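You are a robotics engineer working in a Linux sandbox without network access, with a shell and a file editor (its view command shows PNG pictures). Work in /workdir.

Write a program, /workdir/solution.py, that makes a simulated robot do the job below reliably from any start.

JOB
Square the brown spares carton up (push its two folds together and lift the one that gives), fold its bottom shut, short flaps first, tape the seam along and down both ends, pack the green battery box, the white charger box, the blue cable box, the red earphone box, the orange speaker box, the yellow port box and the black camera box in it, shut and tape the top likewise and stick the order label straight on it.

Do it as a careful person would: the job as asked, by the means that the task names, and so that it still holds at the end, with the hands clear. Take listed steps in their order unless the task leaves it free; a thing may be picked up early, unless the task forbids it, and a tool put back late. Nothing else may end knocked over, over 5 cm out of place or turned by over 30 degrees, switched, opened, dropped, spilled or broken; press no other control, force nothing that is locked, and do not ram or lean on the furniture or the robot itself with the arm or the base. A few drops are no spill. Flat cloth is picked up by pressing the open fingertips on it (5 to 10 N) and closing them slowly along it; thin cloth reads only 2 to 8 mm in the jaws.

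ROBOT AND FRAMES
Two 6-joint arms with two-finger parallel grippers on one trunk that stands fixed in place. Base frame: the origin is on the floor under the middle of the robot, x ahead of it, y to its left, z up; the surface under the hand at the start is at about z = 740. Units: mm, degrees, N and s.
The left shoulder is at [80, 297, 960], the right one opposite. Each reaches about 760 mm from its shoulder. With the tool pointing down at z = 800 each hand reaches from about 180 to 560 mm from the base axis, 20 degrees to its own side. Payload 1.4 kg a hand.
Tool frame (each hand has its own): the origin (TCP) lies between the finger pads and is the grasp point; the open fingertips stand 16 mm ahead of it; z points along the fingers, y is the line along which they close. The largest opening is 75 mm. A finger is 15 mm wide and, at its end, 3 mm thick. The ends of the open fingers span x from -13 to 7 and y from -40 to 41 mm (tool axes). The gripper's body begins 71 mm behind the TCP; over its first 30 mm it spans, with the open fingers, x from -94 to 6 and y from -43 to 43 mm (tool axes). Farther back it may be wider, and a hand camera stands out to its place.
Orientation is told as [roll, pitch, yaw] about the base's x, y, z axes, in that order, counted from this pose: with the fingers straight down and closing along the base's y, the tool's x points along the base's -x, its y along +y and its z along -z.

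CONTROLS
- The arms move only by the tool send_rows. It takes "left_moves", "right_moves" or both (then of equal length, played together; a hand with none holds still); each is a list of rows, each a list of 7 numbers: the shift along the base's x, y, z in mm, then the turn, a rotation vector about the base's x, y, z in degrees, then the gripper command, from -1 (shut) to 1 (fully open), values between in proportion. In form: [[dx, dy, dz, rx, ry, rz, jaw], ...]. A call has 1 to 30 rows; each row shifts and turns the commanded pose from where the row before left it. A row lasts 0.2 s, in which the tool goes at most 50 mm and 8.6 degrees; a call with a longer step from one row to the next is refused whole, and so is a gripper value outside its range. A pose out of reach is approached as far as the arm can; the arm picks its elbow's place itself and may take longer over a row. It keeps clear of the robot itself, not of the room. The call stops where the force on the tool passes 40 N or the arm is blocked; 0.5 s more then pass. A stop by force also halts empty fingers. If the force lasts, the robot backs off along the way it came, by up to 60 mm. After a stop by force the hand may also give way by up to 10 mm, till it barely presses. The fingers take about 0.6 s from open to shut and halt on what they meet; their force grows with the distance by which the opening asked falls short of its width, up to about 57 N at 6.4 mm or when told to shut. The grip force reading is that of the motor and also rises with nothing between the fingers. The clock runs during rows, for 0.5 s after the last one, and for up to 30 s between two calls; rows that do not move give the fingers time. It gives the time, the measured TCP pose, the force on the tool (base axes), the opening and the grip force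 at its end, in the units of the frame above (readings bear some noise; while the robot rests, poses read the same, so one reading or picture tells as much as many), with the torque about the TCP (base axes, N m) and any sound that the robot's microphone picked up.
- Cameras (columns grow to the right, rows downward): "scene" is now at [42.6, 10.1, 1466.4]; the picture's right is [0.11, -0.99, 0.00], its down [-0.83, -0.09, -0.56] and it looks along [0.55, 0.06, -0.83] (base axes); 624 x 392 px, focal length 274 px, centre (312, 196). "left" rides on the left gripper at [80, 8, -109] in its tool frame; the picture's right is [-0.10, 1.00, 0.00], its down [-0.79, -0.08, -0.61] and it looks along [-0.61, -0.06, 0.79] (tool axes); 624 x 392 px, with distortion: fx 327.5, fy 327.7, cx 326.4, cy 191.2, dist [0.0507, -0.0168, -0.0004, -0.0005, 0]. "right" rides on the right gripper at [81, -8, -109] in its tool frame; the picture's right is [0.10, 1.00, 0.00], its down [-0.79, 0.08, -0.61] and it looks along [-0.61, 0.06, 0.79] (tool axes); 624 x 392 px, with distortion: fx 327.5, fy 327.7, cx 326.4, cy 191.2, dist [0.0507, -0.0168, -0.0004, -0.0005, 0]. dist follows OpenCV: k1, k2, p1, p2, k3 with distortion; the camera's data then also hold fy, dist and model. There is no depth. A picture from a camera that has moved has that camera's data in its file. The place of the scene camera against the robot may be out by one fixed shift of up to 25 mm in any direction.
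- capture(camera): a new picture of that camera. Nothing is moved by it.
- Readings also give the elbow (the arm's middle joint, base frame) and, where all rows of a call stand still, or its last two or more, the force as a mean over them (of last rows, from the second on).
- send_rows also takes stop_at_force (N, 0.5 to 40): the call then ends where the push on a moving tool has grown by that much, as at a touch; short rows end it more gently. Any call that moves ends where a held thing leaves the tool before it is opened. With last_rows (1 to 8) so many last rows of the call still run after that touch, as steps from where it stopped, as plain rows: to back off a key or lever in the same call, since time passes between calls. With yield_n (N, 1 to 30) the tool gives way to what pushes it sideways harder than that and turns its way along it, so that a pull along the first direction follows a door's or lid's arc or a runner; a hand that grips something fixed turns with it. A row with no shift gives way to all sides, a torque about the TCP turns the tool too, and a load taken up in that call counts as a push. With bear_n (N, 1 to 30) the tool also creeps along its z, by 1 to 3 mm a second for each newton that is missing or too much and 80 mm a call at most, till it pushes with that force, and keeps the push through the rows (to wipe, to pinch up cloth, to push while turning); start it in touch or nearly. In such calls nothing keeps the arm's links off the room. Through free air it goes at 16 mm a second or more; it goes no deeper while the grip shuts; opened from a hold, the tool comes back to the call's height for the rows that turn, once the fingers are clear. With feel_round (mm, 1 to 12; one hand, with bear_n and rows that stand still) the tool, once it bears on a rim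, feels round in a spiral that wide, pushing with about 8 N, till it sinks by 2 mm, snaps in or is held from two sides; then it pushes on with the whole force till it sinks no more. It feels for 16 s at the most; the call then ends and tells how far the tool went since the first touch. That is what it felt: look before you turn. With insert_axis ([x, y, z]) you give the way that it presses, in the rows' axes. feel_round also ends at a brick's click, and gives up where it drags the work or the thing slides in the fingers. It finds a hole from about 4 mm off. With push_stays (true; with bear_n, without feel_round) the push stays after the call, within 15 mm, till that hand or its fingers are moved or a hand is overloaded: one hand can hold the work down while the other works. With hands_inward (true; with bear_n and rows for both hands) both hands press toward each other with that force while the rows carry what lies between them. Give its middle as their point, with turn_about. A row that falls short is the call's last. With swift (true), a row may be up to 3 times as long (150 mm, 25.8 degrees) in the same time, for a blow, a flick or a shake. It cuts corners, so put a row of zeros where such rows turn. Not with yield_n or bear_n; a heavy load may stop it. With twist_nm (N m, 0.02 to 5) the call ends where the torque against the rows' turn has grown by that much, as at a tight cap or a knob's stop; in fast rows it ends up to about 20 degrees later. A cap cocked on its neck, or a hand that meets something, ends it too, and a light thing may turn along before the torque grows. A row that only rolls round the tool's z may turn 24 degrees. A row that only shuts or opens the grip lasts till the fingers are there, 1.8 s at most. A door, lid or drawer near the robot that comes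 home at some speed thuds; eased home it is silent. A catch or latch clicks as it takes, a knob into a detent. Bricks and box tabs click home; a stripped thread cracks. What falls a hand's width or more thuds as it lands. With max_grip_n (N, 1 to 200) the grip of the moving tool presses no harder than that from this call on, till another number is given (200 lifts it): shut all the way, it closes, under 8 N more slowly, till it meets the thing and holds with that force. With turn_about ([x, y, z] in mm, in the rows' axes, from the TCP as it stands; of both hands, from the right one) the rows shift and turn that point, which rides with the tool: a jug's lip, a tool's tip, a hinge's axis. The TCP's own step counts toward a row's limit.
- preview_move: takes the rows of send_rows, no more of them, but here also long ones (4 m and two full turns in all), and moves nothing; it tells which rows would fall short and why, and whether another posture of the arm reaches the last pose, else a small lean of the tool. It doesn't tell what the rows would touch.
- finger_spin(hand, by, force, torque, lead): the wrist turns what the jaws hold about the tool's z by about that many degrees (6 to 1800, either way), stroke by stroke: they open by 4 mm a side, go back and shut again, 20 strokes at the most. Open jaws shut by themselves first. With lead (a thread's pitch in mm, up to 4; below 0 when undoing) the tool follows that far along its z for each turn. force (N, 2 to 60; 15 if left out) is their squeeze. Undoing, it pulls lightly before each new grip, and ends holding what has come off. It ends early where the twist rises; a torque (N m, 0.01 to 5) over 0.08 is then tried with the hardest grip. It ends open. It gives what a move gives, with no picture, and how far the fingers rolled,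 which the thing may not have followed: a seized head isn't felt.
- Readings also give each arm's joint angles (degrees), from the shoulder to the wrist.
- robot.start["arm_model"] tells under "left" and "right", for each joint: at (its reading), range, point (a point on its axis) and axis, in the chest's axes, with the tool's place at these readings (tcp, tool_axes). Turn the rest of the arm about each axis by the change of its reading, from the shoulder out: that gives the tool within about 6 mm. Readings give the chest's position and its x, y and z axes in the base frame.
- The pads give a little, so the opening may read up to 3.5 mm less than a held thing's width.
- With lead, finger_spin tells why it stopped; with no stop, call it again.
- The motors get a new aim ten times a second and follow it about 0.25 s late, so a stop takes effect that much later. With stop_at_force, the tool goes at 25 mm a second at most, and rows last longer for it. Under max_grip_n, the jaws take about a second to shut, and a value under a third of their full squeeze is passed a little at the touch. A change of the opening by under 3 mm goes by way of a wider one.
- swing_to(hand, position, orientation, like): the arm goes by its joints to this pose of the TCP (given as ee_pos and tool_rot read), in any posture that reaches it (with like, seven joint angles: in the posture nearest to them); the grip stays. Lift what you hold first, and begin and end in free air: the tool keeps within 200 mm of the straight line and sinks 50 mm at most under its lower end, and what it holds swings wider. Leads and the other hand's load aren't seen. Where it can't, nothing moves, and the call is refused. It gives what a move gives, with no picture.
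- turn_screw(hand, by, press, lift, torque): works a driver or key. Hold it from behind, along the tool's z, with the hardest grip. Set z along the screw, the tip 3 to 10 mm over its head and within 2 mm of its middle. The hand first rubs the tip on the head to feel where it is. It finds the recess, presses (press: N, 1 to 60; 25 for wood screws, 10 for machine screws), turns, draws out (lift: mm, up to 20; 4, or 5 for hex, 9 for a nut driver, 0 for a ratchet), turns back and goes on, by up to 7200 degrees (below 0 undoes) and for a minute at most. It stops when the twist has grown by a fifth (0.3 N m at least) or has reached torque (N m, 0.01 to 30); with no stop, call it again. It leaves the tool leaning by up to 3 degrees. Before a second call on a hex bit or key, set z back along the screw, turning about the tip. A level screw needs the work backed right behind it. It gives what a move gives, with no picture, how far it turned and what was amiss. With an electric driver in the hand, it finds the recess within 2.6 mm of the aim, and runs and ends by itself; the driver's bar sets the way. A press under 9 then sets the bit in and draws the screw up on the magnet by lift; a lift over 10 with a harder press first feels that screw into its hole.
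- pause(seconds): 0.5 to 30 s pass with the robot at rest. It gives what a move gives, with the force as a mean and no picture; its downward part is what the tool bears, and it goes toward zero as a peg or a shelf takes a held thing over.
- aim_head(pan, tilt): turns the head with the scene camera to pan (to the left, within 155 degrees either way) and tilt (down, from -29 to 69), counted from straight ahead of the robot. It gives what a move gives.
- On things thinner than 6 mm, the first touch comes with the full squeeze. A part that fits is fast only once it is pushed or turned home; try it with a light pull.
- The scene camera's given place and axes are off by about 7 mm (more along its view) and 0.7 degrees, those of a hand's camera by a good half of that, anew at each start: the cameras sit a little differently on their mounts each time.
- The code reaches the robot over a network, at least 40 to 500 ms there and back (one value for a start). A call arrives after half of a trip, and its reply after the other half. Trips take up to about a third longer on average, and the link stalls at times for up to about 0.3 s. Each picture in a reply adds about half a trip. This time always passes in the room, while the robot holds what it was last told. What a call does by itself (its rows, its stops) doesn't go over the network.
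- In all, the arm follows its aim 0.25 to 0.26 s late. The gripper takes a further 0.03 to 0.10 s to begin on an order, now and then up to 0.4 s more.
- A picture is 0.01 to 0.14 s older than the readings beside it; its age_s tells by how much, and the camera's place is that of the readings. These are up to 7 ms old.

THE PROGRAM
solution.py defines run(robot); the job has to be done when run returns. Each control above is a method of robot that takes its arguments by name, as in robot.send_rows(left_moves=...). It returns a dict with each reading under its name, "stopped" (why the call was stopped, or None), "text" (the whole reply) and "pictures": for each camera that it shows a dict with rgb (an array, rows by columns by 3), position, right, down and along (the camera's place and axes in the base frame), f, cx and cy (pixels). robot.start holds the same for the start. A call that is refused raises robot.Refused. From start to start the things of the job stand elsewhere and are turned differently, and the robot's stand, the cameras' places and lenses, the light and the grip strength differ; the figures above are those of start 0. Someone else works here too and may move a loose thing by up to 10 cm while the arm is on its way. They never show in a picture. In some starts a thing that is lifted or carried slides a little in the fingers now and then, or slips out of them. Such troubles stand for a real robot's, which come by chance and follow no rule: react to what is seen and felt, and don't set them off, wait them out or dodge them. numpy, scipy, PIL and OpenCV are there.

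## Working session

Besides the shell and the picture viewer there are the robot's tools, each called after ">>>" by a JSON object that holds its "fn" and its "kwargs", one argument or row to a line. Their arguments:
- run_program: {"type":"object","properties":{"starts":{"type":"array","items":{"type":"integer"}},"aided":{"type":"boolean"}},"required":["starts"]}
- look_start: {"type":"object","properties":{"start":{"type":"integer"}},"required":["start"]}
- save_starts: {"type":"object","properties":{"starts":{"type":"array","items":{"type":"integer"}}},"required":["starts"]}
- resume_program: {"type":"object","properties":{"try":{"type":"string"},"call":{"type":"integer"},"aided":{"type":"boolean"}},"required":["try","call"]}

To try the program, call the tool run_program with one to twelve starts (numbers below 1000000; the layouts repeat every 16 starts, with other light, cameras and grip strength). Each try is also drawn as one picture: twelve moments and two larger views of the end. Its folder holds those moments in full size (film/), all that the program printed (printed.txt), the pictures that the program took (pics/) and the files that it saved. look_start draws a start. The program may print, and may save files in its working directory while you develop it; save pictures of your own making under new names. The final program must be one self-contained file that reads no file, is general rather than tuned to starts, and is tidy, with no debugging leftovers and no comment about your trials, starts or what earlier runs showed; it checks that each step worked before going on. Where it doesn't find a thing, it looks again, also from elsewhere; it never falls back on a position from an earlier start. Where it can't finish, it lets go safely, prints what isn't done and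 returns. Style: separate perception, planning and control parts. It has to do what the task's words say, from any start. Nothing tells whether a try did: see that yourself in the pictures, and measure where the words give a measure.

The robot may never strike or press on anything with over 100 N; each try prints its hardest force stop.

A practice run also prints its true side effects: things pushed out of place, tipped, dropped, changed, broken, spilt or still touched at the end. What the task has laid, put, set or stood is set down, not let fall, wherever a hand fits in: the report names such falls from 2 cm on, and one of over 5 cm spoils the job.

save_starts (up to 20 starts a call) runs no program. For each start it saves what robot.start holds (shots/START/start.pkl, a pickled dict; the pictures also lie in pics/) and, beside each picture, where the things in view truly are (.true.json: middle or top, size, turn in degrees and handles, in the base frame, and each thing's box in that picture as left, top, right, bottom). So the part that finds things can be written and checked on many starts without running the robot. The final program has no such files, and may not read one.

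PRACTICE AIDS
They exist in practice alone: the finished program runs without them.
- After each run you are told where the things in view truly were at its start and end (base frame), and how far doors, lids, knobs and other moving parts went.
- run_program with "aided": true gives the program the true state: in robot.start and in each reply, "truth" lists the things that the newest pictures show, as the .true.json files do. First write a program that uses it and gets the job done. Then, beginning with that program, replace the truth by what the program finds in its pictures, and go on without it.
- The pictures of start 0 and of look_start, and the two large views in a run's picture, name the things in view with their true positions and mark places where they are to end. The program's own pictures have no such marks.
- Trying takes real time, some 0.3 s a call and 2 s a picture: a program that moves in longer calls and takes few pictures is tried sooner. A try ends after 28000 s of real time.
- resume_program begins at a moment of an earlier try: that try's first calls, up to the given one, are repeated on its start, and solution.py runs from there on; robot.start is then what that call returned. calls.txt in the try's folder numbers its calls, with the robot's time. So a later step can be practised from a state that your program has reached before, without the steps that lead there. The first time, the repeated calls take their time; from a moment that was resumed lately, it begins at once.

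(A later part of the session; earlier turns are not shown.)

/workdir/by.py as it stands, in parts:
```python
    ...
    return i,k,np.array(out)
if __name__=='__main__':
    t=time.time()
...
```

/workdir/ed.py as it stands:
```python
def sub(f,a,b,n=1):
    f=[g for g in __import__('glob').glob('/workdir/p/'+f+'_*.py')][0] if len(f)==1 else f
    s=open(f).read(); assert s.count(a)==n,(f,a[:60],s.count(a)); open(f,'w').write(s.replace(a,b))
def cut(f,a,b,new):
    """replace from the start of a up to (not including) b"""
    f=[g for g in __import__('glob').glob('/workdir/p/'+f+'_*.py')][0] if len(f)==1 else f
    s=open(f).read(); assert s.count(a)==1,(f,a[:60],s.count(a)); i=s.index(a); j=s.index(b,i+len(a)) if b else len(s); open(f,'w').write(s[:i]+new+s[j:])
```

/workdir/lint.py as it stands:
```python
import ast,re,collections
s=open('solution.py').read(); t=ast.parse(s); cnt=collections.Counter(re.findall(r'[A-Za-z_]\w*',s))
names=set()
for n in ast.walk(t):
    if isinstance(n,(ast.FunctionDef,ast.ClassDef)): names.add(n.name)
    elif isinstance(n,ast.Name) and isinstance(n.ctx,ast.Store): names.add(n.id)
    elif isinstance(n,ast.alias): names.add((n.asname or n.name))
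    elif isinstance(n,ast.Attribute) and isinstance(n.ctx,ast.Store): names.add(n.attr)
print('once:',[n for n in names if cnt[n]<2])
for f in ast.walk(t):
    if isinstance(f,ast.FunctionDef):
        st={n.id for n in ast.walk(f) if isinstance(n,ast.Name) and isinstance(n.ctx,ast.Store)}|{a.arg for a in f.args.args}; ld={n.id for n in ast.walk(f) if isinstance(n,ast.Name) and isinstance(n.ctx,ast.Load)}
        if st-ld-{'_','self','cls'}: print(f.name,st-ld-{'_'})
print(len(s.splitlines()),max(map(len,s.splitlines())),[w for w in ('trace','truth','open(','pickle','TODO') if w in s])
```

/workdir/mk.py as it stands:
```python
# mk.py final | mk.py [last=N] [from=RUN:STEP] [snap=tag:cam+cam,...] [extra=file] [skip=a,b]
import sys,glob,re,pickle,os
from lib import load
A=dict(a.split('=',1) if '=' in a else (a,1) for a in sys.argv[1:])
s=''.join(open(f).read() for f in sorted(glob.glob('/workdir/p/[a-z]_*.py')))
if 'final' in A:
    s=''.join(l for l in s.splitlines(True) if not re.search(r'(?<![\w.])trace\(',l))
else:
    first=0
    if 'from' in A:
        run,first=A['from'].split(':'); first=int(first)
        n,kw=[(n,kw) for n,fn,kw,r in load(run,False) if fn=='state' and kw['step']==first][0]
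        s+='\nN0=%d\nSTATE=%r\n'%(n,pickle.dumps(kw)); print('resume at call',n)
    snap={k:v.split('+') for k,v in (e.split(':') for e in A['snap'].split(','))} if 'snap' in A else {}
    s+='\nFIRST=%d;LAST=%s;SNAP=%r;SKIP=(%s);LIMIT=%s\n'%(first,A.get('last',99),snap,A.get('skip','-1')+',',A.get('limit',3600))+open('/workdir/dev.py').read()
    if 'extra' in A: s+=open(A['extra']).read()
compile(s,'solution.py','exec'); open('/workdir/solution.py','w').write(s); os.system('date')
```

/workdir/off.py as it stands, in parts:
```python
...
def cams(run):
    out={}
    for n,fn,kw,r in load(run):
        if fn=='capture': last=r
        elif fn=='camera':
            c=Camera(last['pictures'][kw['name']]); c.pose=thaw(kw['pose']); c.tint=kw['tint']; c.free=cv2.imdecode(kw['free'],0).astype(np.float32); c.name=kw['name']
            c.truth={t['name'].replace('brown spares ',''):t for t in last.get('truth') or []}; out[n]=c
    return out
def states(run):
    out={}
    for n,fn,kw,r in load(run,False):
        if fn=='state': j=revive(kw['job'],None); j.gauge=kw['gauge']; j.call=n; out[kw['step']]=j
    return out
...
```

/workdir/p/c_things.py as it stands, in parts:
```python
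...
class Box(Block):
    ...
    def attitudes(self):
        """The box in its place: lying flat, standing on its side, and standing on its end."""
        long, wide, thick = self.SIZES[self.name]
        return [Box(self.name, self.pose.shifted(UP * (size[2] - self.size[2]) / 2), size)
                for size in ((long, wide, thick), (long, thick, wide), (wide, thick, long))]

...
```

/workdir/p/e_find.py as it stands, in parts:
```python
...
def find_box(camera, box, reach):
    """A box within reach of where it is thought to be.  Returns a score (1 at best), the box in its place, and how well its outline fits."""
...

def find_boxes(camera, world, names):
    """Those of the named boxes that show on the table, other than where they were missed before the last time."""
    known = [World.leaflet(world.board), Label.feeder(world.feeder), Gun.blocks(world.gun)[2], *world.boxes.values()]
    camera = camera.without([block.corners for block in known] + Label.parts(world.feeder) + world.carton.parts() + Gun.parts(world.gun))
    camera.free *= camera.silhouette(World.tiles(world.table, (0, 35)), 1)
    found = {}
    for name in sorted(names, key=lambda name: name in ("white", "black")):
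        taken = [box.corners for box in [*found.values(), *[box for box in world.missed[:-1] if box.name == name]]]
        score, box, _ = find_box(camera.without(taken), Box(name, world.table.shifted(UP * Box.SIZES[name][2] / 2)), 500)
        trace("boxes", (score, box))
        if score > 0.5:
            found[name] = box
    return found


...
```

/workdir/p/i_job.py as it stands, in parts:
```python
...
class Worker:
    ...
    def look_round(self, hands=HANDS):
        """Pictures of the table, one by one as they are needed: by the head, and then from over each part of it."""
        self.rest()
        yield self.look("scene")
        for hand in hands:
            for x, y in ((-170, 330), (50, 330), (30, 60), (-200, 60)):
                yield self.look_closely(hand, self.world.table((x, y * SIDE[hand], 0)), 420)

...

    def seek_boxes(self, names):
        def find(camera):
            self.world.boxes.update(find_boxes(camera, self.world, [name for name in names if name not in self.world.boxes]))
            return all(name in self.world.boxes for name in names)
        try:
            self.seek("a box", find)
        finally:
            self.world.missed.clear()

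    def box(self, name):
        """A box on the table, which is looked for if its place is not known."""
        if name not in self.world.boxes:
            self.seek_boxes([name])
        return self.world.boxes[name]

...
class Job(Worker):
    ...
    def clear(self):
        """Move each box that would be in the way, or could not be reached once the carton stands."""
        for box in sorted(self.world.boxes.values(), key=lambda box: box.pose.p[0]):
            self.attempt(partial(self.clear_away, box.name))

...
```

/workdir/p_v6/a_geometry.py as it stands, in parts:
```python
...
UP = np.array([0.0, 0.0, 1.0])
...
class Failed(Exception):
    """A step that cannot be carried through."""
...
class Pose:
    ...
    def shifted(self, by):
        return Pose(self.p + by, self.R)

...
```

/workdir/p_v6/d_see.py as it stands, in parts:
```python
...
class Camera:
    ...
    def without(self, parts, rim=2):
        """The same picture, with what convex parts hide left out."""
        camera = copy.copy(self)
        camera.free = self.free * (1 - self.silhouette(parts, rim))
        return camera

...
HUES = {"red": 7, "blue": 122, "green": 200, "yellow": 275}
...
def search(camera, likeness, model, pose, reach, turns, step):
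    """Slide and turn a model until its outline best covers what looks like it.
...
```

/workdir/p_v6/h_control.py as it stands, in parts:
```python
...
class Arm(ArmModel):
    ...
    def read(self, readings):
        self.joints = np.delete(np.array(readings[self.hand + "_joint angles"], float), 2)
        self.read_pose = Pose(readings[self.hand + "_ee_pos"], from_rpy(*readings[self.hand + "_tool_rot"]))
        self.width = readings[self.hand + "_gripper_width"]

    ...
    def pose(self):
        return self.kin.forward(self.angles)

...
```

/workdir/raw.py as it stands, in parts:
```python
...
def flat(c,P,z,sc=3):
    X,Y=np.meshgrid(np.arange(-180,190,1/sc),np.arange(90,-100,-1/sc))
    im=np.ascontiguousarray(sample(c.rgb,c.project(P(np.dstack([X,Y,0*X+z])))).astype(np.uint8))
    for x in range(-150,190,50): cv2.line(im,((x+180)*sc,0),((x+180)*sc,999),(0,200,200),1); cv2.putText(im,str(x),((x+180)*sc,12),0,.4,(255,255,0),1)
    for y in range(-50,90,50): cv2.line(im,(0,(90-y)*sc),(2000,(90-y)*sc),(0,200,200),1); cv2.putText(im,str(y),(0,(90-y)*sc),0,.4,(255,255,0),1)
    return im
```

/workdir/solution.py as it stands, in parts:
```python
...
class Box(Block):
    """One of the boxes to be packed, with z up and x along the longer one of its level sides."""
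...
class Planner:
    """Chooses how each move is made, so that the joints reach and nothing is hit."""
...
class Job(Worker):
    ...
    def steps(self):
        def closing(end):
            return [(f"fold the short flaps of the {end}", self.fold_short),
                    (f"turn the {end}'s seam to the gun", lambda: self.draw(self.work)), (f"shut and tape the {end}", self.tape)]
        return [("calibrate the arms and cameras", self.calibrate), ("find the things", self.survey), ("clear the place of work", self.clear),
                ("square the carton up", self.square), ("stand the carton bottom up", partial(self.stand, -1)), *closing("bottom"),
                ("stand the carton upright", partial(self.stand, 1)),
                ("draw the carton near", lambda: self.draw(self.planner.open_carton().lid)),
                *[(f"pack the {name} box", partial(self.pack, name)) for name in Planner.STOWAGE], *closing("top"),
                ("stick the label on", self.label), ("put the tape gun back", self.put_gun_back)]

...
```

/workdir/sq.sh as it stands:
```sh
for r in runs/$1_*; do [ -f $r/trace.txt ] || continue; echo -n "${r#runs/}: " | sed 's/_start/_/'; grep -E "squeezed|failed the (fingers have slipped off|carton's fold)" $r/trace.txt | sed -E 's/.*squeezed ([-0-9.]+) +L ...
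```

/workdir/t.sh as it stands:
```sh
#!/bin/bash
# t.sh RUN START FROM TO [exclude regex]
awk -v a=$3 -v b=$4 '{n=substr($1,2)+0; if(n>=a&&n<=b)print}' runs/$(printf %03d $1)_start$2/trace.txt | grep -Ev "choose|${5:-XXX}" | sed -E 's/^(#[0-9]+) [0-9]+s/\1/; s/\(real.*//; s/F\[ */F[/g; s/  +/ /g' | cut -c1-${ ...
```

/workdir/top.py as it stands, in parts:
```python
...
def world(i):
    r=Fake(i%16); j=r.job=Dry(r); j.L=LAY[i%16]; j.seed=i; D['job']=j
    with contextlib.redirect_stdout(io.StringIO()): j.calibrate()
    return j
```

>>> {"fn": "run_program", "kwargs": {
  "starts": [5,12,8,1],
  "aided": true
}}

```text
start 5: the program ran to its end; ended at 316 s after 157 calls; force stops 0; side effects: none; picture: runs/094_start5/film.png
truly, at the start (base frame, mm): brown spares carton middle [387.0, 41.0, 742.0], turned -94.0 degrees; green battery box middle [399.0, 232.0, 749.0], turned -110.0 degrees; brown spares carton inside top [343.0, 44.0, 828.0], turned -94.0 degrees; white charger box middle [295.0, 263.0, 757.0], turned -118.0 degrees; blue cable box middle [578.0, 71.0, 752.0], turned -40.0 degrees; red earphone box middle [258.0, 353.0, 754.0], turned -9.0 degrees; orange speaker box middle [505.0, 296.0, 753.0], turned 159.0 degrees; yellow port box middle [297.0, -343.0, 750.0], turned -65.0 degrees; black camera box middle [492.0, 211.0, 751.0], turned 162.0 degrees; order label middle [642.0, -343.0, 815.0], turned -136.0 degrees; brown spares carton back bottom flap middle [281.0, -122.0, 752.0], turned to 0.0 degrees (shut 90.0, open 0.0); brown spares carton back wall middle [374.0, -129.0, 752.0], turned to 178.0 degrees (shut 90.0, open 0.0); brown spares carton left wall middle [390.0, 76.0, 749.0], turned to 2.0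 degrees (shut 90.0, open 0.0); brown spares carton left bottom flap middle [300.0, 83.0, 749.0], turned to 0.0 degrees (shut 90.0, open 0.0); brown spares carton back top flap middle [468.0, -136.0, 752.0], turned to 0.0 degrees (shut 90.0, open 0.0); brown spares carton front bottom flap middle [294.0, 48.0, 742.0], turned to 0.0 degrees (shut 90.0, open 0.0)
truly, at the end (base frame, mm): brown spares carton middle [387.0, 41.0, 742.0], turned -94.0 degrees; green battery box middle [335.0, 346.0, 776.0], turned 31.0 degrees; brown spares carton inside top [343.0, 44.0, 828.0], turned -94.0 degrees; white charger box middle [324.0, 307.0, 763.0], turned -80.0 degrees; blue cable box middle [542.0, -313.0, 778.0], turned 1.0 degrees; red earphone box middle [420.0, 269.0, 769.0], turned -90.0 degrees; orange speaker box middle [505.0, 296.0, 753.0], turned 159.0 degrees; yellow port box middle [430.0, -488.0, 750.0], turned 151.0 degrees; black camera box middle [492.0, 211.0, 751.0], turned 162.0 degrees; order label middle [642.0, -343.0, 815.0], turned -136.0 degrees; brown spares carton back bottom flap middle [281.0, -122.0, 752.0], turned to 0.0 degrees (shut 90.0, open 0.0); brown spares carton front bottom flap middle [294.0, 48.0, 742.0], turned to 0.0 degrees (shut 90.0, open 0.0); brown spares carton back wall middle [374.0, -129.0, 752.0], turned to 178.0 degrees (shut 90.0, open 0.0); brown spares carton left bottom flap middle [300.0, 83.0, 749.0], turned to 0.0 degrees (shut 90.0, open 0.0); brown spares carton left wall middle [390.0, 76.0, 749.0], turned to 2.0 degrees (shut 90.0, open 0.0); brown spares carton back top flap middle [468.0, -136.0, 752.0], turned to 0.0 degrees (shut 90.0, open 0.0)
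truly, parts that move: brown spares carton back bottom flap turns from 90 (shut) to 0 (open) degrees: 0 at the start, 0 to 0 on the way, 0 at the end; brown spares carton back wall turns from 90 (shut) to 0 (open) degrees: 178 at the start, 178 to 178 on the way, 178 at the end; brown spares carton left wall turns from 90 (shut) to 0 (open) degrees: 2 at the start, 2 to 2 on the way, 2 at the end; brown spares carton left bottom flap turns from 90 (shut) to 0 (open) degrees: 0 at the start, 0 to 0 on the way, 0 at the end; brown spares carton back top flap turns from 90 (shut) to 0 (open) degrees: 0 at the start, 0 to 0 on the way, 0 at the end; brown spares carton front bottom flap turns from 90 (shut) to 0 (open) degrees: 0 at the start, 0 to 0 on the way, 0 at the end; brown spares carton left top flap turns from 90 (shut) to 0 (open) degrees: 0 at the start, 0 to 0 on the way, 0 at the end; brown spares carton front top flap turns from 90 (shut) to 0 (open) degrees: 0 at the start, 0 to 0 on the way, 0 at the end
#94 182s cannot tip blue
#124 250s cannot tip black
#124 250s cannot tip orange
#140 286s cannot tip green
#140 286s TIPPED blue white red green
#157 315s Failed('a box is not to be seen')
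#157 315s end real 244 cpu 25

start 12: the program ran to its end; ended at 994 s after 469 calls; force stops 0; side effects: none; picture: runs/094_start12/film.png
truly, at the start (base frame, mm): brown spares carton middle [411.0, -13.0, 742.0], turned -88.0 degrees; green battery box middle [467.0, 193.0, 749.0], turned -117.0 degrees; brown spares carton inside top [367.0, -15.0, 828.0], turned -88.0 degrees; white charger box middle [581.0, 145.0, 757.0], turned 12.0 degrees; blue cable box middle [591.0, 327.0, 752.0], turned -174.0 degrees; red earphone box middle [292.0, 251.0, 754.0], turned -63.0 degrees; orange speaker box middle [272.0, 159.0, 753.0], turned -174.0 degrees; yellow port box middle [288.0, -342.0, 750.0], turned -72.0 degrees; black camera box middle [381.0, 210.0, 751.0], turned -159.0 degrees; order label middle [641.0, -430.0, 815.0], turned -135.0 degrees; brown spares carton back bottom flap middle [324.0, -186.0, 752.0], turned to 0.0 degrees (shut 90.0, open 0.0); brown spares carton front bottom flap middle [318.0, -16.0, 742.0], turned to 0.0 degrees (shut 90.0, open 0.0); brown spares carton back wall middle [418.0, -183.0, 752.0], turned to 178.0 degrees (shut 90.0, open 0.0); brown spares carton left bottom flap middle [320.0, 19.0, 749.0], turned to 0.0 degrees (shut 90.0, open 0.0); brown spares carton left wall middle [410.0, 22.0, 749.0], turned to 2.0 degrees (shut 90.0, open 0.0); brown spares carton left top flap middle [500.0, 26.0, 749.0], turned to 0.0 degrees (shut 90.0, open 0.0)
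truly, at the end (base frame, mm): brown spares carton middle [462.0, -14.0, 792.0], turned -90.0 degrees; green battery box middle [407.0, -84.0, 756.0], turned 179.0 degrees; blue cable box middle [340.0, -83.0, 759.0], turned 180.0 degrees; red earphone box middle [414.0, -6.0, 759.0], turned -180.0 degrees; orange speaker box middle [348.0, -10.0, 792.0], turned -179.0 degrees; yellow port box middle [402.0, 55.0, 757.0], turned 0.0 degrees; black camera box middle [412.0, -14.0, 784.0], turned 180.0 degrees; order label middle [641.0, -430.0, 815.0], turned -135.0 degrees; brown spares carton right top flap middle [374.0, -95.0, 842.0], turned to 85.8 degrees (shut 90.0, open 0.0); brown spares carton back top flap middle [288.0, -18.0, 886.0], turned to -0.8 degrees (shut 90.0, open 0.0); brown spares carton right wall middle [375.0, -138.0, 792.0], turned to 88.3 degrees (shut 90.0, open 0.0); red tape gun middle [407.0, -338.0, 769.0], turned 67.0 degrees; brown spares carton left top flap middle [377.0, 63.0, 840.0], turned to 88.7 degrees (shut 90.0, open 0.0); brown spares carton left wall middle [376.0, 106.0, 792.0], turned to 88.3 degrees (shut 90.0, open 0.0); brown spares carton front top flap middle [462.0, -14.0, 886.0], turned to 1.1 degrees (shut 90.0, open 0.0); brown spares carton back wall middle [289.0, -18.0, 792.0], turned to 91.7 degrees (shut 90.0, open 0.0)
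truly, parts that move: brown spares carton back bottom flap turns from 90 (shut) to 0 (open) degrees: 0 at the start, 0 to 90.3 on the way, 90 at the end; brown spares carton front bottom flap turns from 90 (shut) to 0 (open) degrees: 0 at the start, -0.4 to 90.3 on the way, 90 at the end; brown spares carton back wall turns from 90 (shut) to 0 (open) degrees: 178 at the start, 45 to 178 on the way, 91.7 at the end; brown spares carton left bottom flap turns from 90 (shut) to 0 (open) degrees: 0 at the start, 0 to 148.4 on the way, 89.7 at the end; brown spares carton left wall turns from 90 (shut) to 0 (open) degrees: 2 at the start, 2 to 135 on the way, 88.3 at the end; brown spares carton left top flap turns from 90 (shut) to 0 (open) degrees: 0 at the start, -1.2 to 145.9 on the way, 88.7 at the end; brown spares carton back top flap turns from 90 (shut) to 0 (open) degrees: 0 at the start, -1.4 to 0.2 on the way, -0.8 at the end; brown spares carton front top flap turns from 90 (shut) to 0 (open) degrees: 0 at the start, 0 to 1.8 on the way, 1.1 at the end
#64 120s cannot tip blue
#64 120s cannot tip white
#64 120s cannot tip red
#95 220s cannot tip green
#95 220s TIPPED black orange
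Drawing back, as the fingers have slipped off the carton's folds.
#469 993s end real 820 cpu 55

start 8: the program ran to its end; ended at 1014 s after 443 calls; force stops 0; side effects: none; picture: runs/094_start8/film.png
truly, at the start (base frame, mm): brown spares carton middle [387.0, 98.0, 742.0], turned -89.0 degrees; green battery box middle [584.0, 106.0, 749.0], turned -150.0 degrees; brown spares carton inside top [342.0, 97.0, 828.0], turned -89.0 degrees; white charger box middle [265.0, 300.0, 757.0], turned -74.0 degrees; blue cable box middle [436.0, 268.0, 752.0], turned -98.0 degrees; red earphone box middle [364.0, 380.0, 754.0], turned -163.0 degrees; orange speaker box middle [585.0, 222.0, 753.0], turned 178.0 degrees; yellow port box middle [310.0, -267.0, 750.0], turned -60.0 degrees; black camera box middle [575.0, 364.0, 751.0], turned 25.0 degrees; order label middle [651.0, -319.0, 815.0], turned -134.0 degrees; brown spares carton back bottom flap middle [295.0, -73.0, 752.0], turned to 0.0 degrees (shut 90.0, open 0.0); brown spares carton front bottom flap middle [293.0, 96.0, 742.0], turned to 0.0 degrees (shut 90.0, open 0.0); brown spares carton back wall middle [389.0, -72.0, 752.0], turned to 178.0 degrees (shut 90.0, open 0.0); brown spares carton left bottom flap middle [296.0, 132.0, 749.0], turned to 0.0 degrees (shut 90.0, open 0.0); brown spares carton left wall middle [386.0, 133.0, 749.0], turned to 2.0 degrees (shut 90.0, open 0.0); brown spares carton back top flap middle [482.0, -71.0, 752.0], turned to 0.0 degrees (shut 90.0, open 0.0)
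truly, at the end (base frame, mm): brown spares carton middle [454.0, -17.0, 792.0], turned -90.0 degrees; green battery box middle [394.0, -89.0, 756.0], turned -180.0 degrees; blue cable box middle [332.0, -88.0, 759.0], turned -179.0 degrees; red earphone box middle [402.0, -4.0, 760.0], turned 1.0 degrees; orange speaker box middle [340.0, -9.0, 793.0], turned 2.0 degrees; yellow port box middle [395.0, 57.0, 757.0], turned 0.0 degrees; black camera box middle [400.0, -9.0, 784.0], turned -180.0 degrees; order label middle [651.0, -319.0, 815.0], turned -134.0 degrees; brown spares carton right top flap middle [366.0, -99.0, 842.0], turned to 85.8 degrees (shut 90.0, open 0.0); brown spares carton back top flap middle [279.0, -24.0, 886.0], turned to -1.5 degrees (shut 90.0, open 0.0); red tape gun middle [356.0, -297.0, 769.0], turned 68.0 degrees; brown spares carton right wall middle [368.0, -142.0, 792.0], turned to 87.8 degrees (shut 90.0, open 0.0); brown spares carton left top flap middle [368.0, 58.0, 840.0], turned to 88.8 degrees (shut 90.0, open 0.0); brown spares carton left wall middle [366.0, 101.0, 792.0], turned to 87.8 degrees (shut 90.0, open 0.0); brown spares carton front top flap middle [453.0, -17.0, 886.0], turned to 0.8 degrees (shut 90.0, open 0.0); brown spares carton back wall middle [280.0, -24.0, 792.0], turned to 92.2 degrees (shut 90.0, open 0.0)
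truly, parts that move: brown spares carton back bottom flap turns from 90 (shut) to 0 (open) degrees: 0 at the start, -0.6 to 90.3 on the way, 90 at the end; brown spares carton front bottom flap turns from 90 (shut) to 0 (open) degrees: 0 at the start, -0.7 to 90.3 on the way, 90 at the end; brown spares carton back wall turns from 90 (shut) to 0 (open) degrees: 178 at the start, 45 to 178 on the way, 92.2 at the end; brown spares carton left bottom flap turns from 90 (shut) to 0 (open) degrees: 0 at the start, 0 to 150.2 on the way, 89.7 at the end; brown spares carton left wall turns from 90 (shut) to 0 (open) degrees: 2 at the start, 2 to 135 on the way, 87.8 at the end; brown spares carton back top flap turns from 90 (shut) to 0 (open) degrees: 0 at the start, -1.6 to 1.1 on the way, -1.5 at the end; brown spares carton left top flap turns from 90 (shut) to 0 (open) degrees: 0 at the start, -1.5 to 145.9 on the way, 88.8 at the end; brown spares carton front top flap turns from 90 (shut) to 0 (open) degrees: 0 at the start, 0 to 2.1 on the way, 0.8 at the end
#79 153s cannot tip blue
#79 153s cannot tip white
#79 153s cannot tip red
#79 153s cannot tip black
#79 153s cannot tip orange
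#109 263s TIPPED green green
#443 1013s end real 903 cpu 121

start 1: the program ran to its end; ended at 1127 s after 511 calls; force stops 0; side effects: none; picture: runs/094_start1/film.png
truly, at the start (base frame, mm): brown spares carton middle [481.0, -13.0, 742.0], turned -78.0 degrees; green battery box middle [421.0, 178.0, 749.0], turned -148.0 degrees; brown spares carton inside top [437.0, -22.0, 828.0], turned -78.0 degrees; white charger box middle [668.0, 93.0, 757.0], turned -106.0 degrees; blue cable box middle [521.0, 216.0, 752.0], turned -36.0 degrees; red earphone box middle [330.0, 151.0, 754.0], turned 172.0 degrees; orange speaker box middle [680.0, 304.0, 753.0], turned 73.0 degrees; yellow port box middle [378.0, -378.0, 750.0], turned -55.0 degrees; black camera box middle [624.0, 223.0, 751.0], turned -133.0 degrees; order label middle [728.0, -431.0, 815.0], turned -120.0 degrees; brown spares carton back bottom flap middle [425.0, -199.0, 752.0], turned to 0.0 degrees (shut 90.0, open 0.0); brown spares carton front bottom flap middle [389.0, -33.0, 742.0], turned to 0.0 degrees (shut 90.0, open 0.0); brown spares carton left bottom flap middle [385.0, 3.0, 749.0], turned to 0.0 degrees (shut 90.0, open 0.0); brown spares carton left wall middle [473.0, 22.0, 749.0], turned to 2.0 degrees (shut 90.0, open 0.0); brown spares carton back wall middle [517.0, -179.0, 752.0], turned to 178.0 degrees (shut 90.0, open 0.0); brown spares carton left top flap middle [561.0, 41.0, 749.0], turned to 0.0 degrees (shut 90.0, open 0.0)
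truly, at the end (base frame, mm): brown spares carton middle [486.0, -14.0, 792.0], turned -89.0 degrees; green battery box middle [430.0, -88.0, 756.0], turned 0.0 degrees; blue cable box middle [365.0, -87.0, 759.0], turned 1.0 degrees; red earphone box middle [432.0, -17.0, 757.0], turned -180.0 degrees; orange speaker box middle [368.0, -15.0, 792.0], turned 0.0 degrees; yellow port box middle [424.0, 56.0, 757.0], turned 0.0 degrees; black camera box middle [430.0, -18.0, 782.0], turned 1.0 degrees; order label middle [728.0, -431.0, 815.0], turned -120.0 degrees; brown spares carton back top flap middle [312.0, -21.0, 886.0], turned to -1.0 degrees (shut 90.0, open 0.0); brown spares carton right top flap middle [399.0, -97.0, 842.0], turned to 85.9 degrees (shut 90.0, open 0.0); brown spares carton left top flap middle [399.0, 61.0, 840.0], turned to 88.7 degrees (shut 90.0, open 0.0); brown spares carton right wall middle [401.0, -140.0, 792.0], turned to 88.3 degrees (shut 90.0, open 0.0); brown spares carton left wall middle [397.0, 104.0, 792.0], turned to 88.3 degrees (shut 90.0, open 0.0); red tape gun middle [462.0, -327.0, 769.0], turned 67.0 degrees; brown spares carton front top flap middle [485.0, -14.0, 886.0], turned to 0.9 degrees (shut 90.0, open 0.0); brown spares carton back wall middle [312.0, -21.0, 792.0], turned to 91.7 degrees (shut 90.0, open 0.0)
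truly, parts that move: brown spares carton back bottom flap turns from 90 (shut) to 0 (open) degrees: 0 at the start, -1.5 to 90.3 on the way, 90 at the end; brown spares carton front bottom flap turns from 90 (shut) to 0 (open) degrees: 0 at the start, -1.5 to 90.3 on the way, 90 at the end; brown spares carton left bottom flap turns from 90 (shut) to 0 (open) degrees: 0 at the start, 0 to 148.5 on the way, 89.7 at the end; brown spares carton left wall turns from 90 (shut) to 0 (open) degrees: 2 at the start, 2 to 135 on the way, 88.3 at the end; brown spares carton back wall turns from 90 (shut) to 0 (open) degrees: 178 at the start, 45 to 178 on the way, 91.7 at the end; brown spares carton left top flap turns from 90 (shut) to 0 (open) degrees: 0 at the start, -2.6 to 145.9 on the way, 88.7 at the end; brown spares carton front top flap turns from 90 (shut) to 0 (open) degrees: 0 at the start, 0 to 2.2 on the way, 0.9 at the end; brown spares carton back top flap turns from 90 (shut) to 0 (open) degrees: 0 at the start, -1.1 to 1.1 on the way, -1 at the end
#65 137s cannot tip blue
#81 183s cannot tip red
#97 241s cannot tip orange
#112 298s cannot tip green
#112 298s TIPPED blue white black green
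#511 1127s end real 1019 cpu 162
```

```bash
cd /workdir && cp final_v3.py solution.py
W=60 ./t.sh 94 5 140 157 | tr '\n' '|'; echo; for s in 8 1; do grep -a "== 1[0-7]" runs/094_start$s/trace.txt | sed -E 's/^#[0-9]+ //; s/pack the //; s/real [0-9]+ //' | tr '\n' '|'; echo; done; grep -a "took\|box (\|slide\|== 1" runs/094_start8/trace.txt | awk '/== 10/,/== 11/' | cut -c1-70 | sed -E 's/F\[.*//' | tr '\n' '|'
```

```text
#140 truly green [335.0, 346.0, 776.0] 31.0 90|#140 cannot tip green|#140 TIPPED blue white red green|#141 boxes (0.15 gre510,299(e177,-48,-27/23)TILT90)|#141 boxes (0.43 blu552,-317(e13,-6,-26/64)TILT90)|#141 boxes (0.60 red433,278(e15,8,-15/-59)TILT90)|#141 boxes (0.53 whi326,313(e4,5,-6/21)TILT90)|#143 boxes (0.18 gre348,322(e15,-25,-27/0)TILT90)|#143 boxes (0.17 blu324,318(e-215,630,-26/-62)TILT90)|#145 boxes (0.14 gre493,117(e161,-230,-27/-37)TILT90)|#145 boxes (0.12 blu611,93(e72,405,-26/23)TILT90)|#147 boxes (0.13 gre433,-492(e101,-840,-27/-62)TILT90)|#147 boxes (0.11 blu434,-481(e-106,-170,-26/-47)TILT90)|#149 boxes (0.13 gre484,126(e151,-221,-27/53)TILT90)|#149 boxes (0.30 blu549,-325(e9,-13,-26/44)TILT90)|#151 boxes (0.08 gre400,-360(e68,-708,-27/-37)TILT90)|#151 boxes (0.09 blu395,-356(e-145,-45,-26/-2)TILT90)|#153 boxes (0.12 gre670,-188(e338,-536,-27/-27)TILT90)|#153 boxes (0.50 blu559,-310(e20,1,-26/-79)TILT90)|#155 boxes (0.13 gre487,116(e155,-231,-27/53)TILT90)|#155 boxes (0.47 blu558,-317(e18,-6,-26/75)TILT90)|#157 boxes (0.21 gre433,-489(e100,-837,-27/28)TILT90)|#157 boxes (0.13 blu431,-487(e-109,-176,-26/73)TILT90)|#157 Failed('a box is not to be seen')|#157 end real 244 cpu 25|
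663s == 10 green box (cpu 118)|724s == 11 blue box (cpu 119)|756s == 12 yellow box (cpu 119)|796s == 13 red box (cpu 119)|834s == 14 white box (cpu 120)|894s == 15 black box (cpu 120)|933s == 16 orange box (cpu 121)|986s == 17 fold the short flaps of the top (cpu 121)|
723s == 10 green box (cpu 155)|785s == 11 blue box (cpu 156)|849s == 12 yellow box (cpu 158)|877s == 13 red box (cpu 158)|928s == 14 white box (cpu 159)|987s == 15 black box (cpu 160)|1047s == 16 orange box (cpu 161)|1100s == 17 fold the short flaps of the top (cpu 162)|
#286 663s == 10 pack the green box (real 612 cpu 118)|#288 667s box (0.85 gre451,299(e1,0,0/0)TILT90)|#290 671s box (0.85 gre452,298(e2,-1,0/0)TILT90)|#293 678s took L(miss[-1,0,-2] |#303 694s box (0.83 gre413,296(e-1,-2,0/1))|#305 698s box (0.91 gre414,297(e0,0,0/1))|#308 705s took L(miss[-1,0,-2] |#317 724s == 11 pack the blue box (real 663 cpu 119)|
```

```bash
cd /workdir && cat > e1.py <<'E'
from ed import *
sub('e','''def find_boxes(camera, world, names):
    """Those of the named boxes that show on the table, other than where they were missed before the last time."""''',
'''def find_boxes(camera, world, names, attitude):
    """Those of the named boxes that show on the table in one of their attitudes, other than where they were missed before the last time."""''')
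sub('e','''        score, box, _ = find_box(camera.without(taken), Box(name, world.table.shifted(UP * Box.SIZES[name][2] / 2)), 500)
''','''        flat = Box(name, world.table.shifted(UP * Box.SIZES[name][2] / 2))
        score, box, _ = find_box(camera.without(taken), flat.attitudes()[attitude], 500)
''')
sub('e','''        if score > 0.5:
            found[name] = box''','''        if score > (0.62 if box.tipped else 0.5):
            found[name] = box''')
cut('i','    def seek_boxes(self, names):','    def box(self, name):','''    def seek_boxes(self, names):
        """Look round for boxes.  Those that nowhere show as lying flat are sought as tipped, in the same pictures."""
        boxes = self.world.boxes
        try:
            for attitude, cameras in enumerate(itertools.tee(self.look_round(), 3)):
                for camera in cameras:
                    boxes.update(find_boxes(camera, self.world, [name for name in names if name not in boxes], attitude))
                    if all(name in boxes for name in names):
                        return
        finally:
            self.world.missed.clear()
        raise Failed("a box is not to be seen")

''')
E
PYTHONPATH=. python3 e1.py; grep -n "def seek_boxes" -A18 p/i_job.py | tail -7
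cat > bv.py <<'E'
from off import *
import plib
from multiprocessing import Pool
got=[]
plib.trace=lambda tag,*a: got.append(a[0]) if tag=='boxes' else None
def fp(run):
    C=cams(run); S=states(run)
    if 17 not in S: return {}
    w=S[17].world; out={}
    for n in [n for n in C if n>S[17].call][:4]:
        for att in (0,1,2):
            got.clear(); plib.find_boxes(C[n],w,list(Box.SIZES),att)
            for sc,b in got: out[b.name,att]=max(out.get((b.name,att),0),sc)
    return out
if __name__=='__main__':
    C=cams('094_5'); w=states('094_5')[3].world
    for n in ('green','blue','red','white'): w.boxes.pop(n)
    for name in ('green','blue'):
        row=[]
        for n in range(141,158,2):
            got.clear(); plib.find_boxes(C[n],w,[name],2); row.append('%.2f@%d,%d'%(got[0][0],*got[0][1].pose.p[:2]))
        print(name,*row)
    runs=[d.split('/')[-1].replace('start','') for d in sorted(glob.glob('runs/079_*'))]+['091_279','094_1','094_8','094_12']
    with Pool(2) as p: R=p.map(fp,runs)
    for name in Box.SIZES: print(name,[round(float(max(r.get((name,a),0) for r in R)),2) for a in (0,1,2)])
E
sed -i '1a import glob' bv.py; OMP_NUM_THREADS=1 timeout 550 python3 bv.py
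```

```text
162-
163-    def box(self, name):
164-        """A box on the table, which is looked for if its place is not known."""
165-        if name not in self.world.boxes:
166-            self.seek_boxes([name])
167-        return self.world.boxes[name]
168-
green 0.56@335,347 0.10@749,-397 0.07@596,106 0.07@662,-196 -0.02@700,-507 0.07@357,-507 -0.04@712,-413 0.08@557,-15 -0.02@314,-379
blue 0.46@536,-309 0.10@738,-377 0.05@597,102 0.08@554,-167 0.15@524,-295 0.03@486,-275 -0.11@724,-409 0.04@513,-318 -0.01@316,-375
green [0.16, 0.13, 0.13]
white [0.52, 0.49, 0.38]
blue [0.16, 0.13, 0.12]
red [0.24, 0.19, 0.16]
orange [0.17, 0.16, 0.18]
yellow [0.15, 0.15, 0.14]
black [0.47, 0.48, 0.43]
```

```bash
cd /workdir && cat > e1.py <<'E'
from ed import *
sub('e','''def find_boxes(camera, world, names, attitude):
    """Those of the named boxes that show on the table in one of their attitudes, other than where they were missed before the last time."""''',
'''def find_boxes(camera, world, names, tipped):
    """Those of the named boxes that show on the table, flat or else tipped, other than where they were missed before the last time."""''')
sub('e','''        flat = Box(name, world.table.shifted(UP * Box.SIZES[name][2] / 2))
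        score, box, _ = find_box(camera.without(taken), flat.attitudes()[attitude], 500)
''','''        score, box, _ = find_box(camera.without(taken), Box(name, world.table.shifted(UP * Box.SIZES[name][2] / 2)), 500)
        least = 0.5
        if tipped:
            score, box, _ = max((find_box(camera.without(taken), guess, 60) for guess in box.attitudes()[1:]), key=lambda result: result[0])
            least = 0.62 if name in COLOURLESS else 0.4
''')
sub('e','''        if score > (0.62 if box.tipped else 0.5):''','''        if score > least:''')
sub('e','''key=lambda name: name in ("white", "black"))''','''key=lambda name: name in COLOURLESS)''')
sub('i','''            for attitude, cameras in enumerate(itertools.tee(self.look_round(), 3)):''','''            for tipped, cameras in zip((False, True), itertools.tee(self.look_round())):''')
sub('i','''if name not in boxes], attitude))''','''if name not in boxes], tipped))''')
import re
s=open('p/d_see.py').read()
m=re.search(r'^HUES = .*\n',s,re.M); s=s[:m.end()]+'COLOURLESS = ("white", "black")\n'+s[m.end():]; open('p/d_see.py','w').write(s)
E
PYTHONPATH=. python3 e1.py; sed -i 's/for att in (0,1,2)/for att in (0,1)/; s/\[name\],2)/[name],1)/; s/for a in (0,1,2)/for a in (0,1)/' bv.py; OMP_NUM_THREADS=1 timeout 550 python3 bv.py; python3 mk.py final; python3 lint.py; grep -n "find_boxes\|find_near_box\|find_gun" fake.py | cut -c1-160
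```

```text
green 0.15@497,295 0.90@333,345 0.11@484,120 0.08@423,-431 0.14@467,119 0.11@331,-372 0.11@654,-195 0.09@486,62 0.06@502,-420
blue 0.46@536,-309 0.13@463,297 0.09@604,90 0.09@428,-454 0.22@550,-316 0.15@326,-378 0.69@539,-310 0.52@559,-312 0.09@411,-471
green [0.16, 0.15]
white [0.52, 0.49]
blue [0.16, 0.15]
red [0.24, 0.16]
orange [0.17, 0.18]
yellow [0.15, 0.15]
black [0.47, 0.58]
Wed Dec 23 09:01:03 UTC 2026
once: ['__call__', '__matmul__']
rim_points {'camera'}
3034 148 ['trace']
24:def find_near_box(c,w,b,r): return 1.0,b
26:def find_gun(c,g,*a): return g
```

```bash
cd /workdir && for d in runs/079_* runs/070_* runs/094_* runs/091_*; do awk '/== (5|17) /{f=1;next} /== /{f=0} f' $d/trace.txt | grep -a " carton.*TRUE" | tail -2 | sed -E 's/.* f\[(-?[0-9]+),(-?[0-9]+).*/\1,\2/' ; done | tr '\n' ' '; echo; for d in runs/079_* runs/094_*; do awk '/== 17 /{f=1;next} /== /{f=0} f' $d/trace.txt | grep -a overbent | sed -E 's/.*L\(miss(\S+) .*R\(miss(\S+) .*/\1\2/'; done | tr '\n' ' '; grep -n "def rim_points" -B2 -A3 p/d_see.py; grep -n "rim_points" p/*.py
```

```text
90,90 90,90 90,90 90,90 90,90 90,90 90,90 90,90 90,90 90,90 90,90 90,90 90,90 90,90 90,90 90,90 90,90 90,90 90,90 90,90 90,90 90,90 90,90 90,90 90,90 90,90 90,90 90,90 90,90 90,90 11,13 90,90 90,90 90,90 90,90 90,90 90,90 90,90 90,90 90,90 90,90 90,90 90,90 90,90 90,90 90,90 90,90 90,90 
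[2,-3,5][-3,-3,1] [-1,0,0][-1,5,4] [3,-5,1][-1,4,1] [-2,-1,0][0,6,3] [-1,0,0][0,5,2] [2,-5,5][-4,-2,-1] [-2,-2,-1][0,4,3] [0,-3,2][-3,0,1] [-2,-2,1][0,4,2] [-2,0,2][1,6,5] [1,-1,-2][1,6,3] [-1,-4,3][-2,2,0] 190-
191-    @staticmethod
192:    def rim_points(camera, parts):
193-        """Pairs of corners, and shares of the way between them, that lie on the outline of all parts together."""
194-        flat = camera.ideal(np.vstack(parts)) * camera.K[0, 0]
195-        firsts = np.cumsum([0] + [len(part) for part in parts])
--
233-
234-    @staticmethod
235:    def rim_points(camera, parts):
236-        share = np.linspace(0.03, 0.97, 16)
237-        return np.repeat(np.arange(2 * len(parts)).reshape(-1, 2), len(share), axis=0), np.tile(share, len(parts))
238-
p/d_see.py:181:        ends, share = self.rim_points(camera, parts)
p/d_see.py:192:    def rim_points(camera, parts):
p/d_see.py:235:    def rim_points(camera, parts):
```

```bash
cd /workdir && python3 mk.py final >/dev/null && cp solution.py final_v4.py && rm -rf p_v7 && cp -r p p_v7 && python3 -c "import ast;ast.parse(open('solution.py').read())"; OMP_NUM_THREADS=1 timeout 300 python3 fake.py 7:8 'WARN|failed|CRASH|Stopped' | head -5
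```

```text
7(7) 7:WARN limit -1 right [-31,19,26,64,69,65]
```

>>> {"fn": "run_program", "kwargs": {
  "starts": [284,285,286,287,288,289,290,291,292,293,294,295]
}}

```text
start 284: the program ran to its end; ended at 1013 s after 488 calls; force stops 0; side effects: none; picture: runs/095_start284/film.png
truly, at the start (base frame, mm): brown spares carton middle [411.0, -13.0, 742.0], turned -88.0 degrees; green battery box middle [467.0, 193.0, 749.0], turned -117.0 degrees; brown spares carton inside top [367.0, -15.0, 828.0], turned -88.0 degrees; white charger box middle [581.0, 145.0, 757.0], turned 12.0 degrees; blue cable box middle [591.0, 327.0, 752.0], turned -174.0 degrees; red earphone box middle [292.0, 251.0, 754.0], turned -63.0 degrees; orange speaker box middle [272.0, 159.0, 753.0], turned -174.0 degrees; yellow port box middle [288.0, -342.0, 750.0], turned -72.0 degrees; black camera box middle [381.0, 210.0, 751.0], turned -159.0 degrees; order label middle [641.0, -430.0, 815.0], turned -135.0 degrees; brown spares carton front bottom flap middle [318.0, -16.0, 742.0], turned to 0.0 degrees (shut 90.0, open 0.0); brown spares carton back bottom flap middle [324.0, -186.0, 752.0], turned to 0.0 degrees (shut 90.0, open 0.0); brown spares carton left bottom flap middle [320.0, 19.0, 749.0], turned to 0.0 degrees (shut 90.0, open 0.0); brown spares carton back wall middle [418.0, -183.0, 752.0], turned to 178.0 degrees (shut 90.0, open 0.0); brown spares carton left wall middle [410.0, 22.0, 749.0], turned to 2.0 degrees (shut 90.0, open 0.0); brown spares carton front top flap middle [505.0, -9.0, 742.0], turned to 0.0 degrees (shut 90.0, open 0.0)
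truly, at the end (base frame, mm): brown spares carton middle [457.0, 61.0, 792.0], turned -27.0 degrees; order label middle [417.0, -64.0, 845.0], turned -117.0 degrees; brown spares carton back top flap middle [400.0, -57.0, 843.0], turned to 90.2 degrees (shut 90.0, open 0.0); brown spares carton left top flap middle [349.0, 20.0, 839.0], turned to 90.0 degrees (shut 90.0, open 0.0); brown spares carton back wall middle [380.0, -95.0, 792.0], turned to 91.3 degrees (shut 90.0, open 0.0); red tape gun middle [400.0, -408.0, 769.0], turned 5.0 degrees; brown spares carton left wall middle [311.0, 39.0, 792.0], turned to 88.7 degrees (shut 90.0, open 0.0); brown spares carton front top flap middle [437.0, 22.0, 843.0], turned to 90.2 degrees (shut 90.0, open 0.0); brown spares carton right top flap middle [488.0, -54.0, 839.0], turned to 90.0 degrees (shut 90.0, open 0.0); brown spares carton back bottom flap middle [400.0, -57.0, 742.0], turned to 90.0 degrees (shut 90.0, open 0.0)
truly, parts that move: brown spares carton front bottom flap turns from 90 (shut) to 0 (open) degrees: 0 at the start, -0.7 to 90.3 on the way, 90 at the end; brown spares carton back bottom flap turns from 90 (shut) to 0 (open) degrees: 0 at the start, 0 to 90.3 on the way, 90 at the end; brown spares carton left bottom flap turns from 90 (shut) to 0 (open) degrees: 0 at the start, 0 to 145.8 on the way, 89.7 at the end; brown spares carton back wall turns from 90 (shut) to 0 (open) degrees: 178 at the start, 45 to 178 on the way, 91.3 at the end; brown spares carton left wall turns from 90 (shut) to 0 (open) degrees: 2 at the start, 2 to 135 on the way, 88.7 at the end; brown spares carton front top flap turns from 90 (shut) to 0 (open) degrees: 0 at the start, 0 to 90.3 on the way, 90.2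 at the end; brown spares carton back top flap turns from 90 (shut) to 0 (open) degrees: 0 at the start, -1 to 90.3 on the way, 90.2 at the end; brown spares carton left top flap turns from 90 (shut) to 0 (open) degrees: 0 at the start, -1.3 to 145.9 on the way, 90 at the end
The order is packed, taped and labelled.

start 285: the program ran to its end; ended at 1113 s after 500 calls; force stops 0; side effects: none; picture: runs/095_start285/film.png
truly, at the start (base frame, mm): brown spares carton middle [485.0, -22.0, 742.0], turned -97.0 degrees; green battery box middle [647.0, 178.0, 749.0], turned -165.0 degrees; brown spares carton inside top [441.0, -17.0, 828.0], turned -97.0 degrees; white charger box middle [418.0, 159.0, 757.0], turned -19.0 degrees; blue cable box middle [641.0, -160.0, 752.0], turned 147.0 degrees; red earphone box middle [543.0, 206.0, 754.0], turned 25.0 degrees; orange speaker box middle [556.0, 314.0, 753.0], turned 155.0 degrees; yellow port box middle [393.0, -358.0, 750.0], turned -76.0 degrees; black camera box middle [362.0, 262.0, 751.0], turned -11.0 degrees; order label middle [749.0, -395.0, 815.0], turned -138.0 degrees; brown spares carton left bottom flap middle [400.0, 23.0, 749.0], turned to 0.0 degrees (shut 90.0, open 0.0); brown spares carton front bottom flap middle [392.0, -11.0, 742.0], turned to 0.0 degrees (shut 90.0, open 0.0); red tape gun middle [499.0, -408.0, 769.0], turned 5.0 degrees; brown spares carton left wall middle [489.0, 13.0, 749.0], turned to 2.0 degrees (shut 90.0, open 0.0); brown spares carton left top flap middle [579.0, 2.0, 749.0], turned to 0.0 degrees (shut 90.0, open 0.0); brown spares carton right bottom flap middle [372.0, -215.0, 745.0], turned to -0.0 degrees (shut 90.0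, open 0.0)
truly, at the end (base frame, mm): brown spares carton middle [475.0, 60.0, 792.0], turned -30.0 degrees; order label middle [429.0, -63.0, 845.0], turned -119.0 degrees; brown spares carton back top flap middle [414.0, -55.0, 843.0], turned to 90.3 degrees (shut 90.0, open 0.0); brown spares carton left top flap middle [366.0, 24.0, 839.0], turned to 90.0 degrees (shut 90.0, open 0.0); brown spares carton back wall middle [392.0, -92.0, 792.0], turned to 91.3 degrees (shut 90.0, open 0.0); brown spares carton left wall middle [328.0, 45.0, 792.0], turned to 88.7 degrees (shut 90.0, open 0.0); brown spares carton front top flap middle [454.0, 23.0, 843.0], turned to 90.2 degrees (shut 90.0, open 0.0); brown spares carton right top flap middle [502.0, -56.0, 839.0], turned to 90.1 degrees (shut 90.0, open 0.0); red tape gun middle [501.0, -410.0, 769.0], turned 5.0 degrees
truly, parts that move: brown spares carton left bottom flap turns from 90 (shut) to 0 (open) degrees: 0 at the start, 0 to 147.1 on the way, 89.7 at the end; brown spares carton front bottom flap turns from 90 (shut) to 0 (open) degrees: 0 at the start, -0.4 to 90.3 on the way, 90 at the end; brown spares carton left wall turns from 90 (shut) to 0 (open) degrees: 2 at the start, 2 to 135 on the way, 88.7 at the end; brown spares carton left top flap turns from 90 (shut) to 0 (open) degrees: 0 at the start, 0 to 141.3 on the way, 90 at the end; brown spares carton right bottom flap turns from 90 (shut) to 0 (open) degrees: -0 at the start, -0 to 150.2 on the way, 89.7 at the end; brown spares carton back bottom flap turns from 90 (shut) to 0 (open) degrees: 0 at the start, 0 to 90.3 on the way, 90 at the end; brown spares carton right wall turns from 90 (shut) to 0 (open) degrees: 2 at the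 start, 2 to 93.6 on the way, 88.7 at the end; brown spares carton back wall turns from 90 (shut) to 0 (open) degrees: 178 at the start, 45 to 178 on the way, 91.3 at the end
Drawing back, as stopped in row 8 (left hand): the arm was blocked (hand on something outside); the commanded pose is now the measured one.
The order is packed, taped and labelled.

start 286: the program ran to its end; ended at 1104 s after 507 calls; force stops 0; side effects: none; picture: runs/095_start286/film.png
truly, at the start (base frame, mm): brown spares carton middle [384.0, 27.0, 742.0], turned -89.0 degrees; green battery box middle [382.0, 243.0, 749.0], turned -172.0 degrees; brown spares carton inside top [339.0, 26.0, 828.0], turned -89.0 degrees; white charger box middle [529.0, 246.0, 757.0], turned -84.0 degrees; blue cable box middle [591.0, 34.0, 752.0], turned 92.0 degrees; red earphone box middle [274.0, 233.0, 754.0], turned -178.0 degrees; orange speaker box middle [591.0, 138.0, 753.0], turned 133.0 degrees; yellow port box middle [309.0, -320.0, 750.0], turned -91.0 degrees; black camera box middle [527.0, 343.0, 751.0], turned 163.0 degrees; brown spares carton back bottom flap middle [294.0, -145.0, 752.0], turned to 0.0 degrees (shut 90.0, open 0.0); brown spares carton front bottom flap middle [290.0, 25.0, 742.0], turned to 0.0 degrees (shut 90.0, open 0.0); brown spares carton left bottom flap middle [293.0, 60.0, 749.0], turned to 0.0 degrees (shut 90.0, open 0.0); brown spares carton back wall middle [387.0, -143.0, 752.0], turned to 178.0 degrees (shut 90.0, open 0.0); brown spares carton left wall middle [383.0, 62.0, 749.0], turned to 2.0 degrees (shut 90.0, open 0.0); brown spares carton back top flap middle [481.0, -141.0, 752.0], turned to 0.0 degrees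 (shut 90.0, open 0.0); brown spares carton front top flap middle [478.0, 29.0, 742.0], turned to 0.0 degrees (shut 90.0, open 0.0)
truly, at the end (base frame, mm): brown spares carton middle [453.0, 58.0, 792.0], turned -28.0 degrees; order label middle [409.0, -62.0, 845.0], turned -117.0 degrees; brown spares carton back top flap middle [396.0, -59.0, 843.0], turned to 90.2 degrees (shut 90.0, open 0.0); red tape gun middle [404.0, -358.0, 769.0], turned 5.0 degrees; brown spares carton back wall middle [375.0, -97.0, 792.0], turned to 91.3 degrees (shut 90.0, open 0.0); brown spares carton left top flap middle [345.0, 18.0, 839.0], turned to 90.0 degrees (shut 90.0, open 0.0); brown spares carton left wall middle [307.0, 38.0, 792.0], turned to 88.7 degrees (shut 90.0, open 0.0); brown spares carton front top flap middle [433.0, 20.0, 843.0], turned to 90.2 degrees (shut 90.0, open 0.0); brown spares carton right top flap middle [484.0, -57.0, 839.0], turned to 90.0 degrees (shut 90.0, open 0.0); brown spares carton back bottom flap middle [396.0, -59.0, 742.0], turned to 90.0 degrees (shut 90.0, open 0.0)
truly, parts that move: brown spares carton back bottom flap turns from 90 (shut) to 0 (open) degrees: 0 at the start, 0 to 90.3 on the way, 90 at the end; brown spares carton front bottom flap turns from 90 (shut) to 0 (open) degrees: 0 at the start, -0.2 to 90.3 on the way, 90 at the end; brown spares carton left bottom flap turns from 90 (shut) to 0 (open) degrees: 0 at the start, 0 to 146.8 on the way, 89.7 at the end; brown spares carton back wall turns from 90 (shut) to 0 (open) degrees: 178 at the start, 45 to 178 on the way, 91.3 at the end; brown spares carton left wall turns from 90 (shut) to 0 (open) degrees: 2 at the start, 2 to 135 on the way, 88.7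 at the end; brown spares carton back top flap turns from 90 (shut) to 0 (open) degrees: 0 at the start, -1 to 90.3 on the way, 90.2 at the end; brown spares carton front top flap turns from 90 (shut) to 0 (open) degrees: 0 at the start, 0 to 90.3 on the way, 90.2 at the end; brown spares carton left top flap turns from 90 (shut) to 0 (open) degrees: 0 at the start, -0.3 to 145.9 on the way, 90 at the end
The order is packed, taped and labelled.

start 287: the program ran to its end; ended at 1004 s after 467 calls; force stops 0; side effects: none; picture: runs/095_start287/film.png
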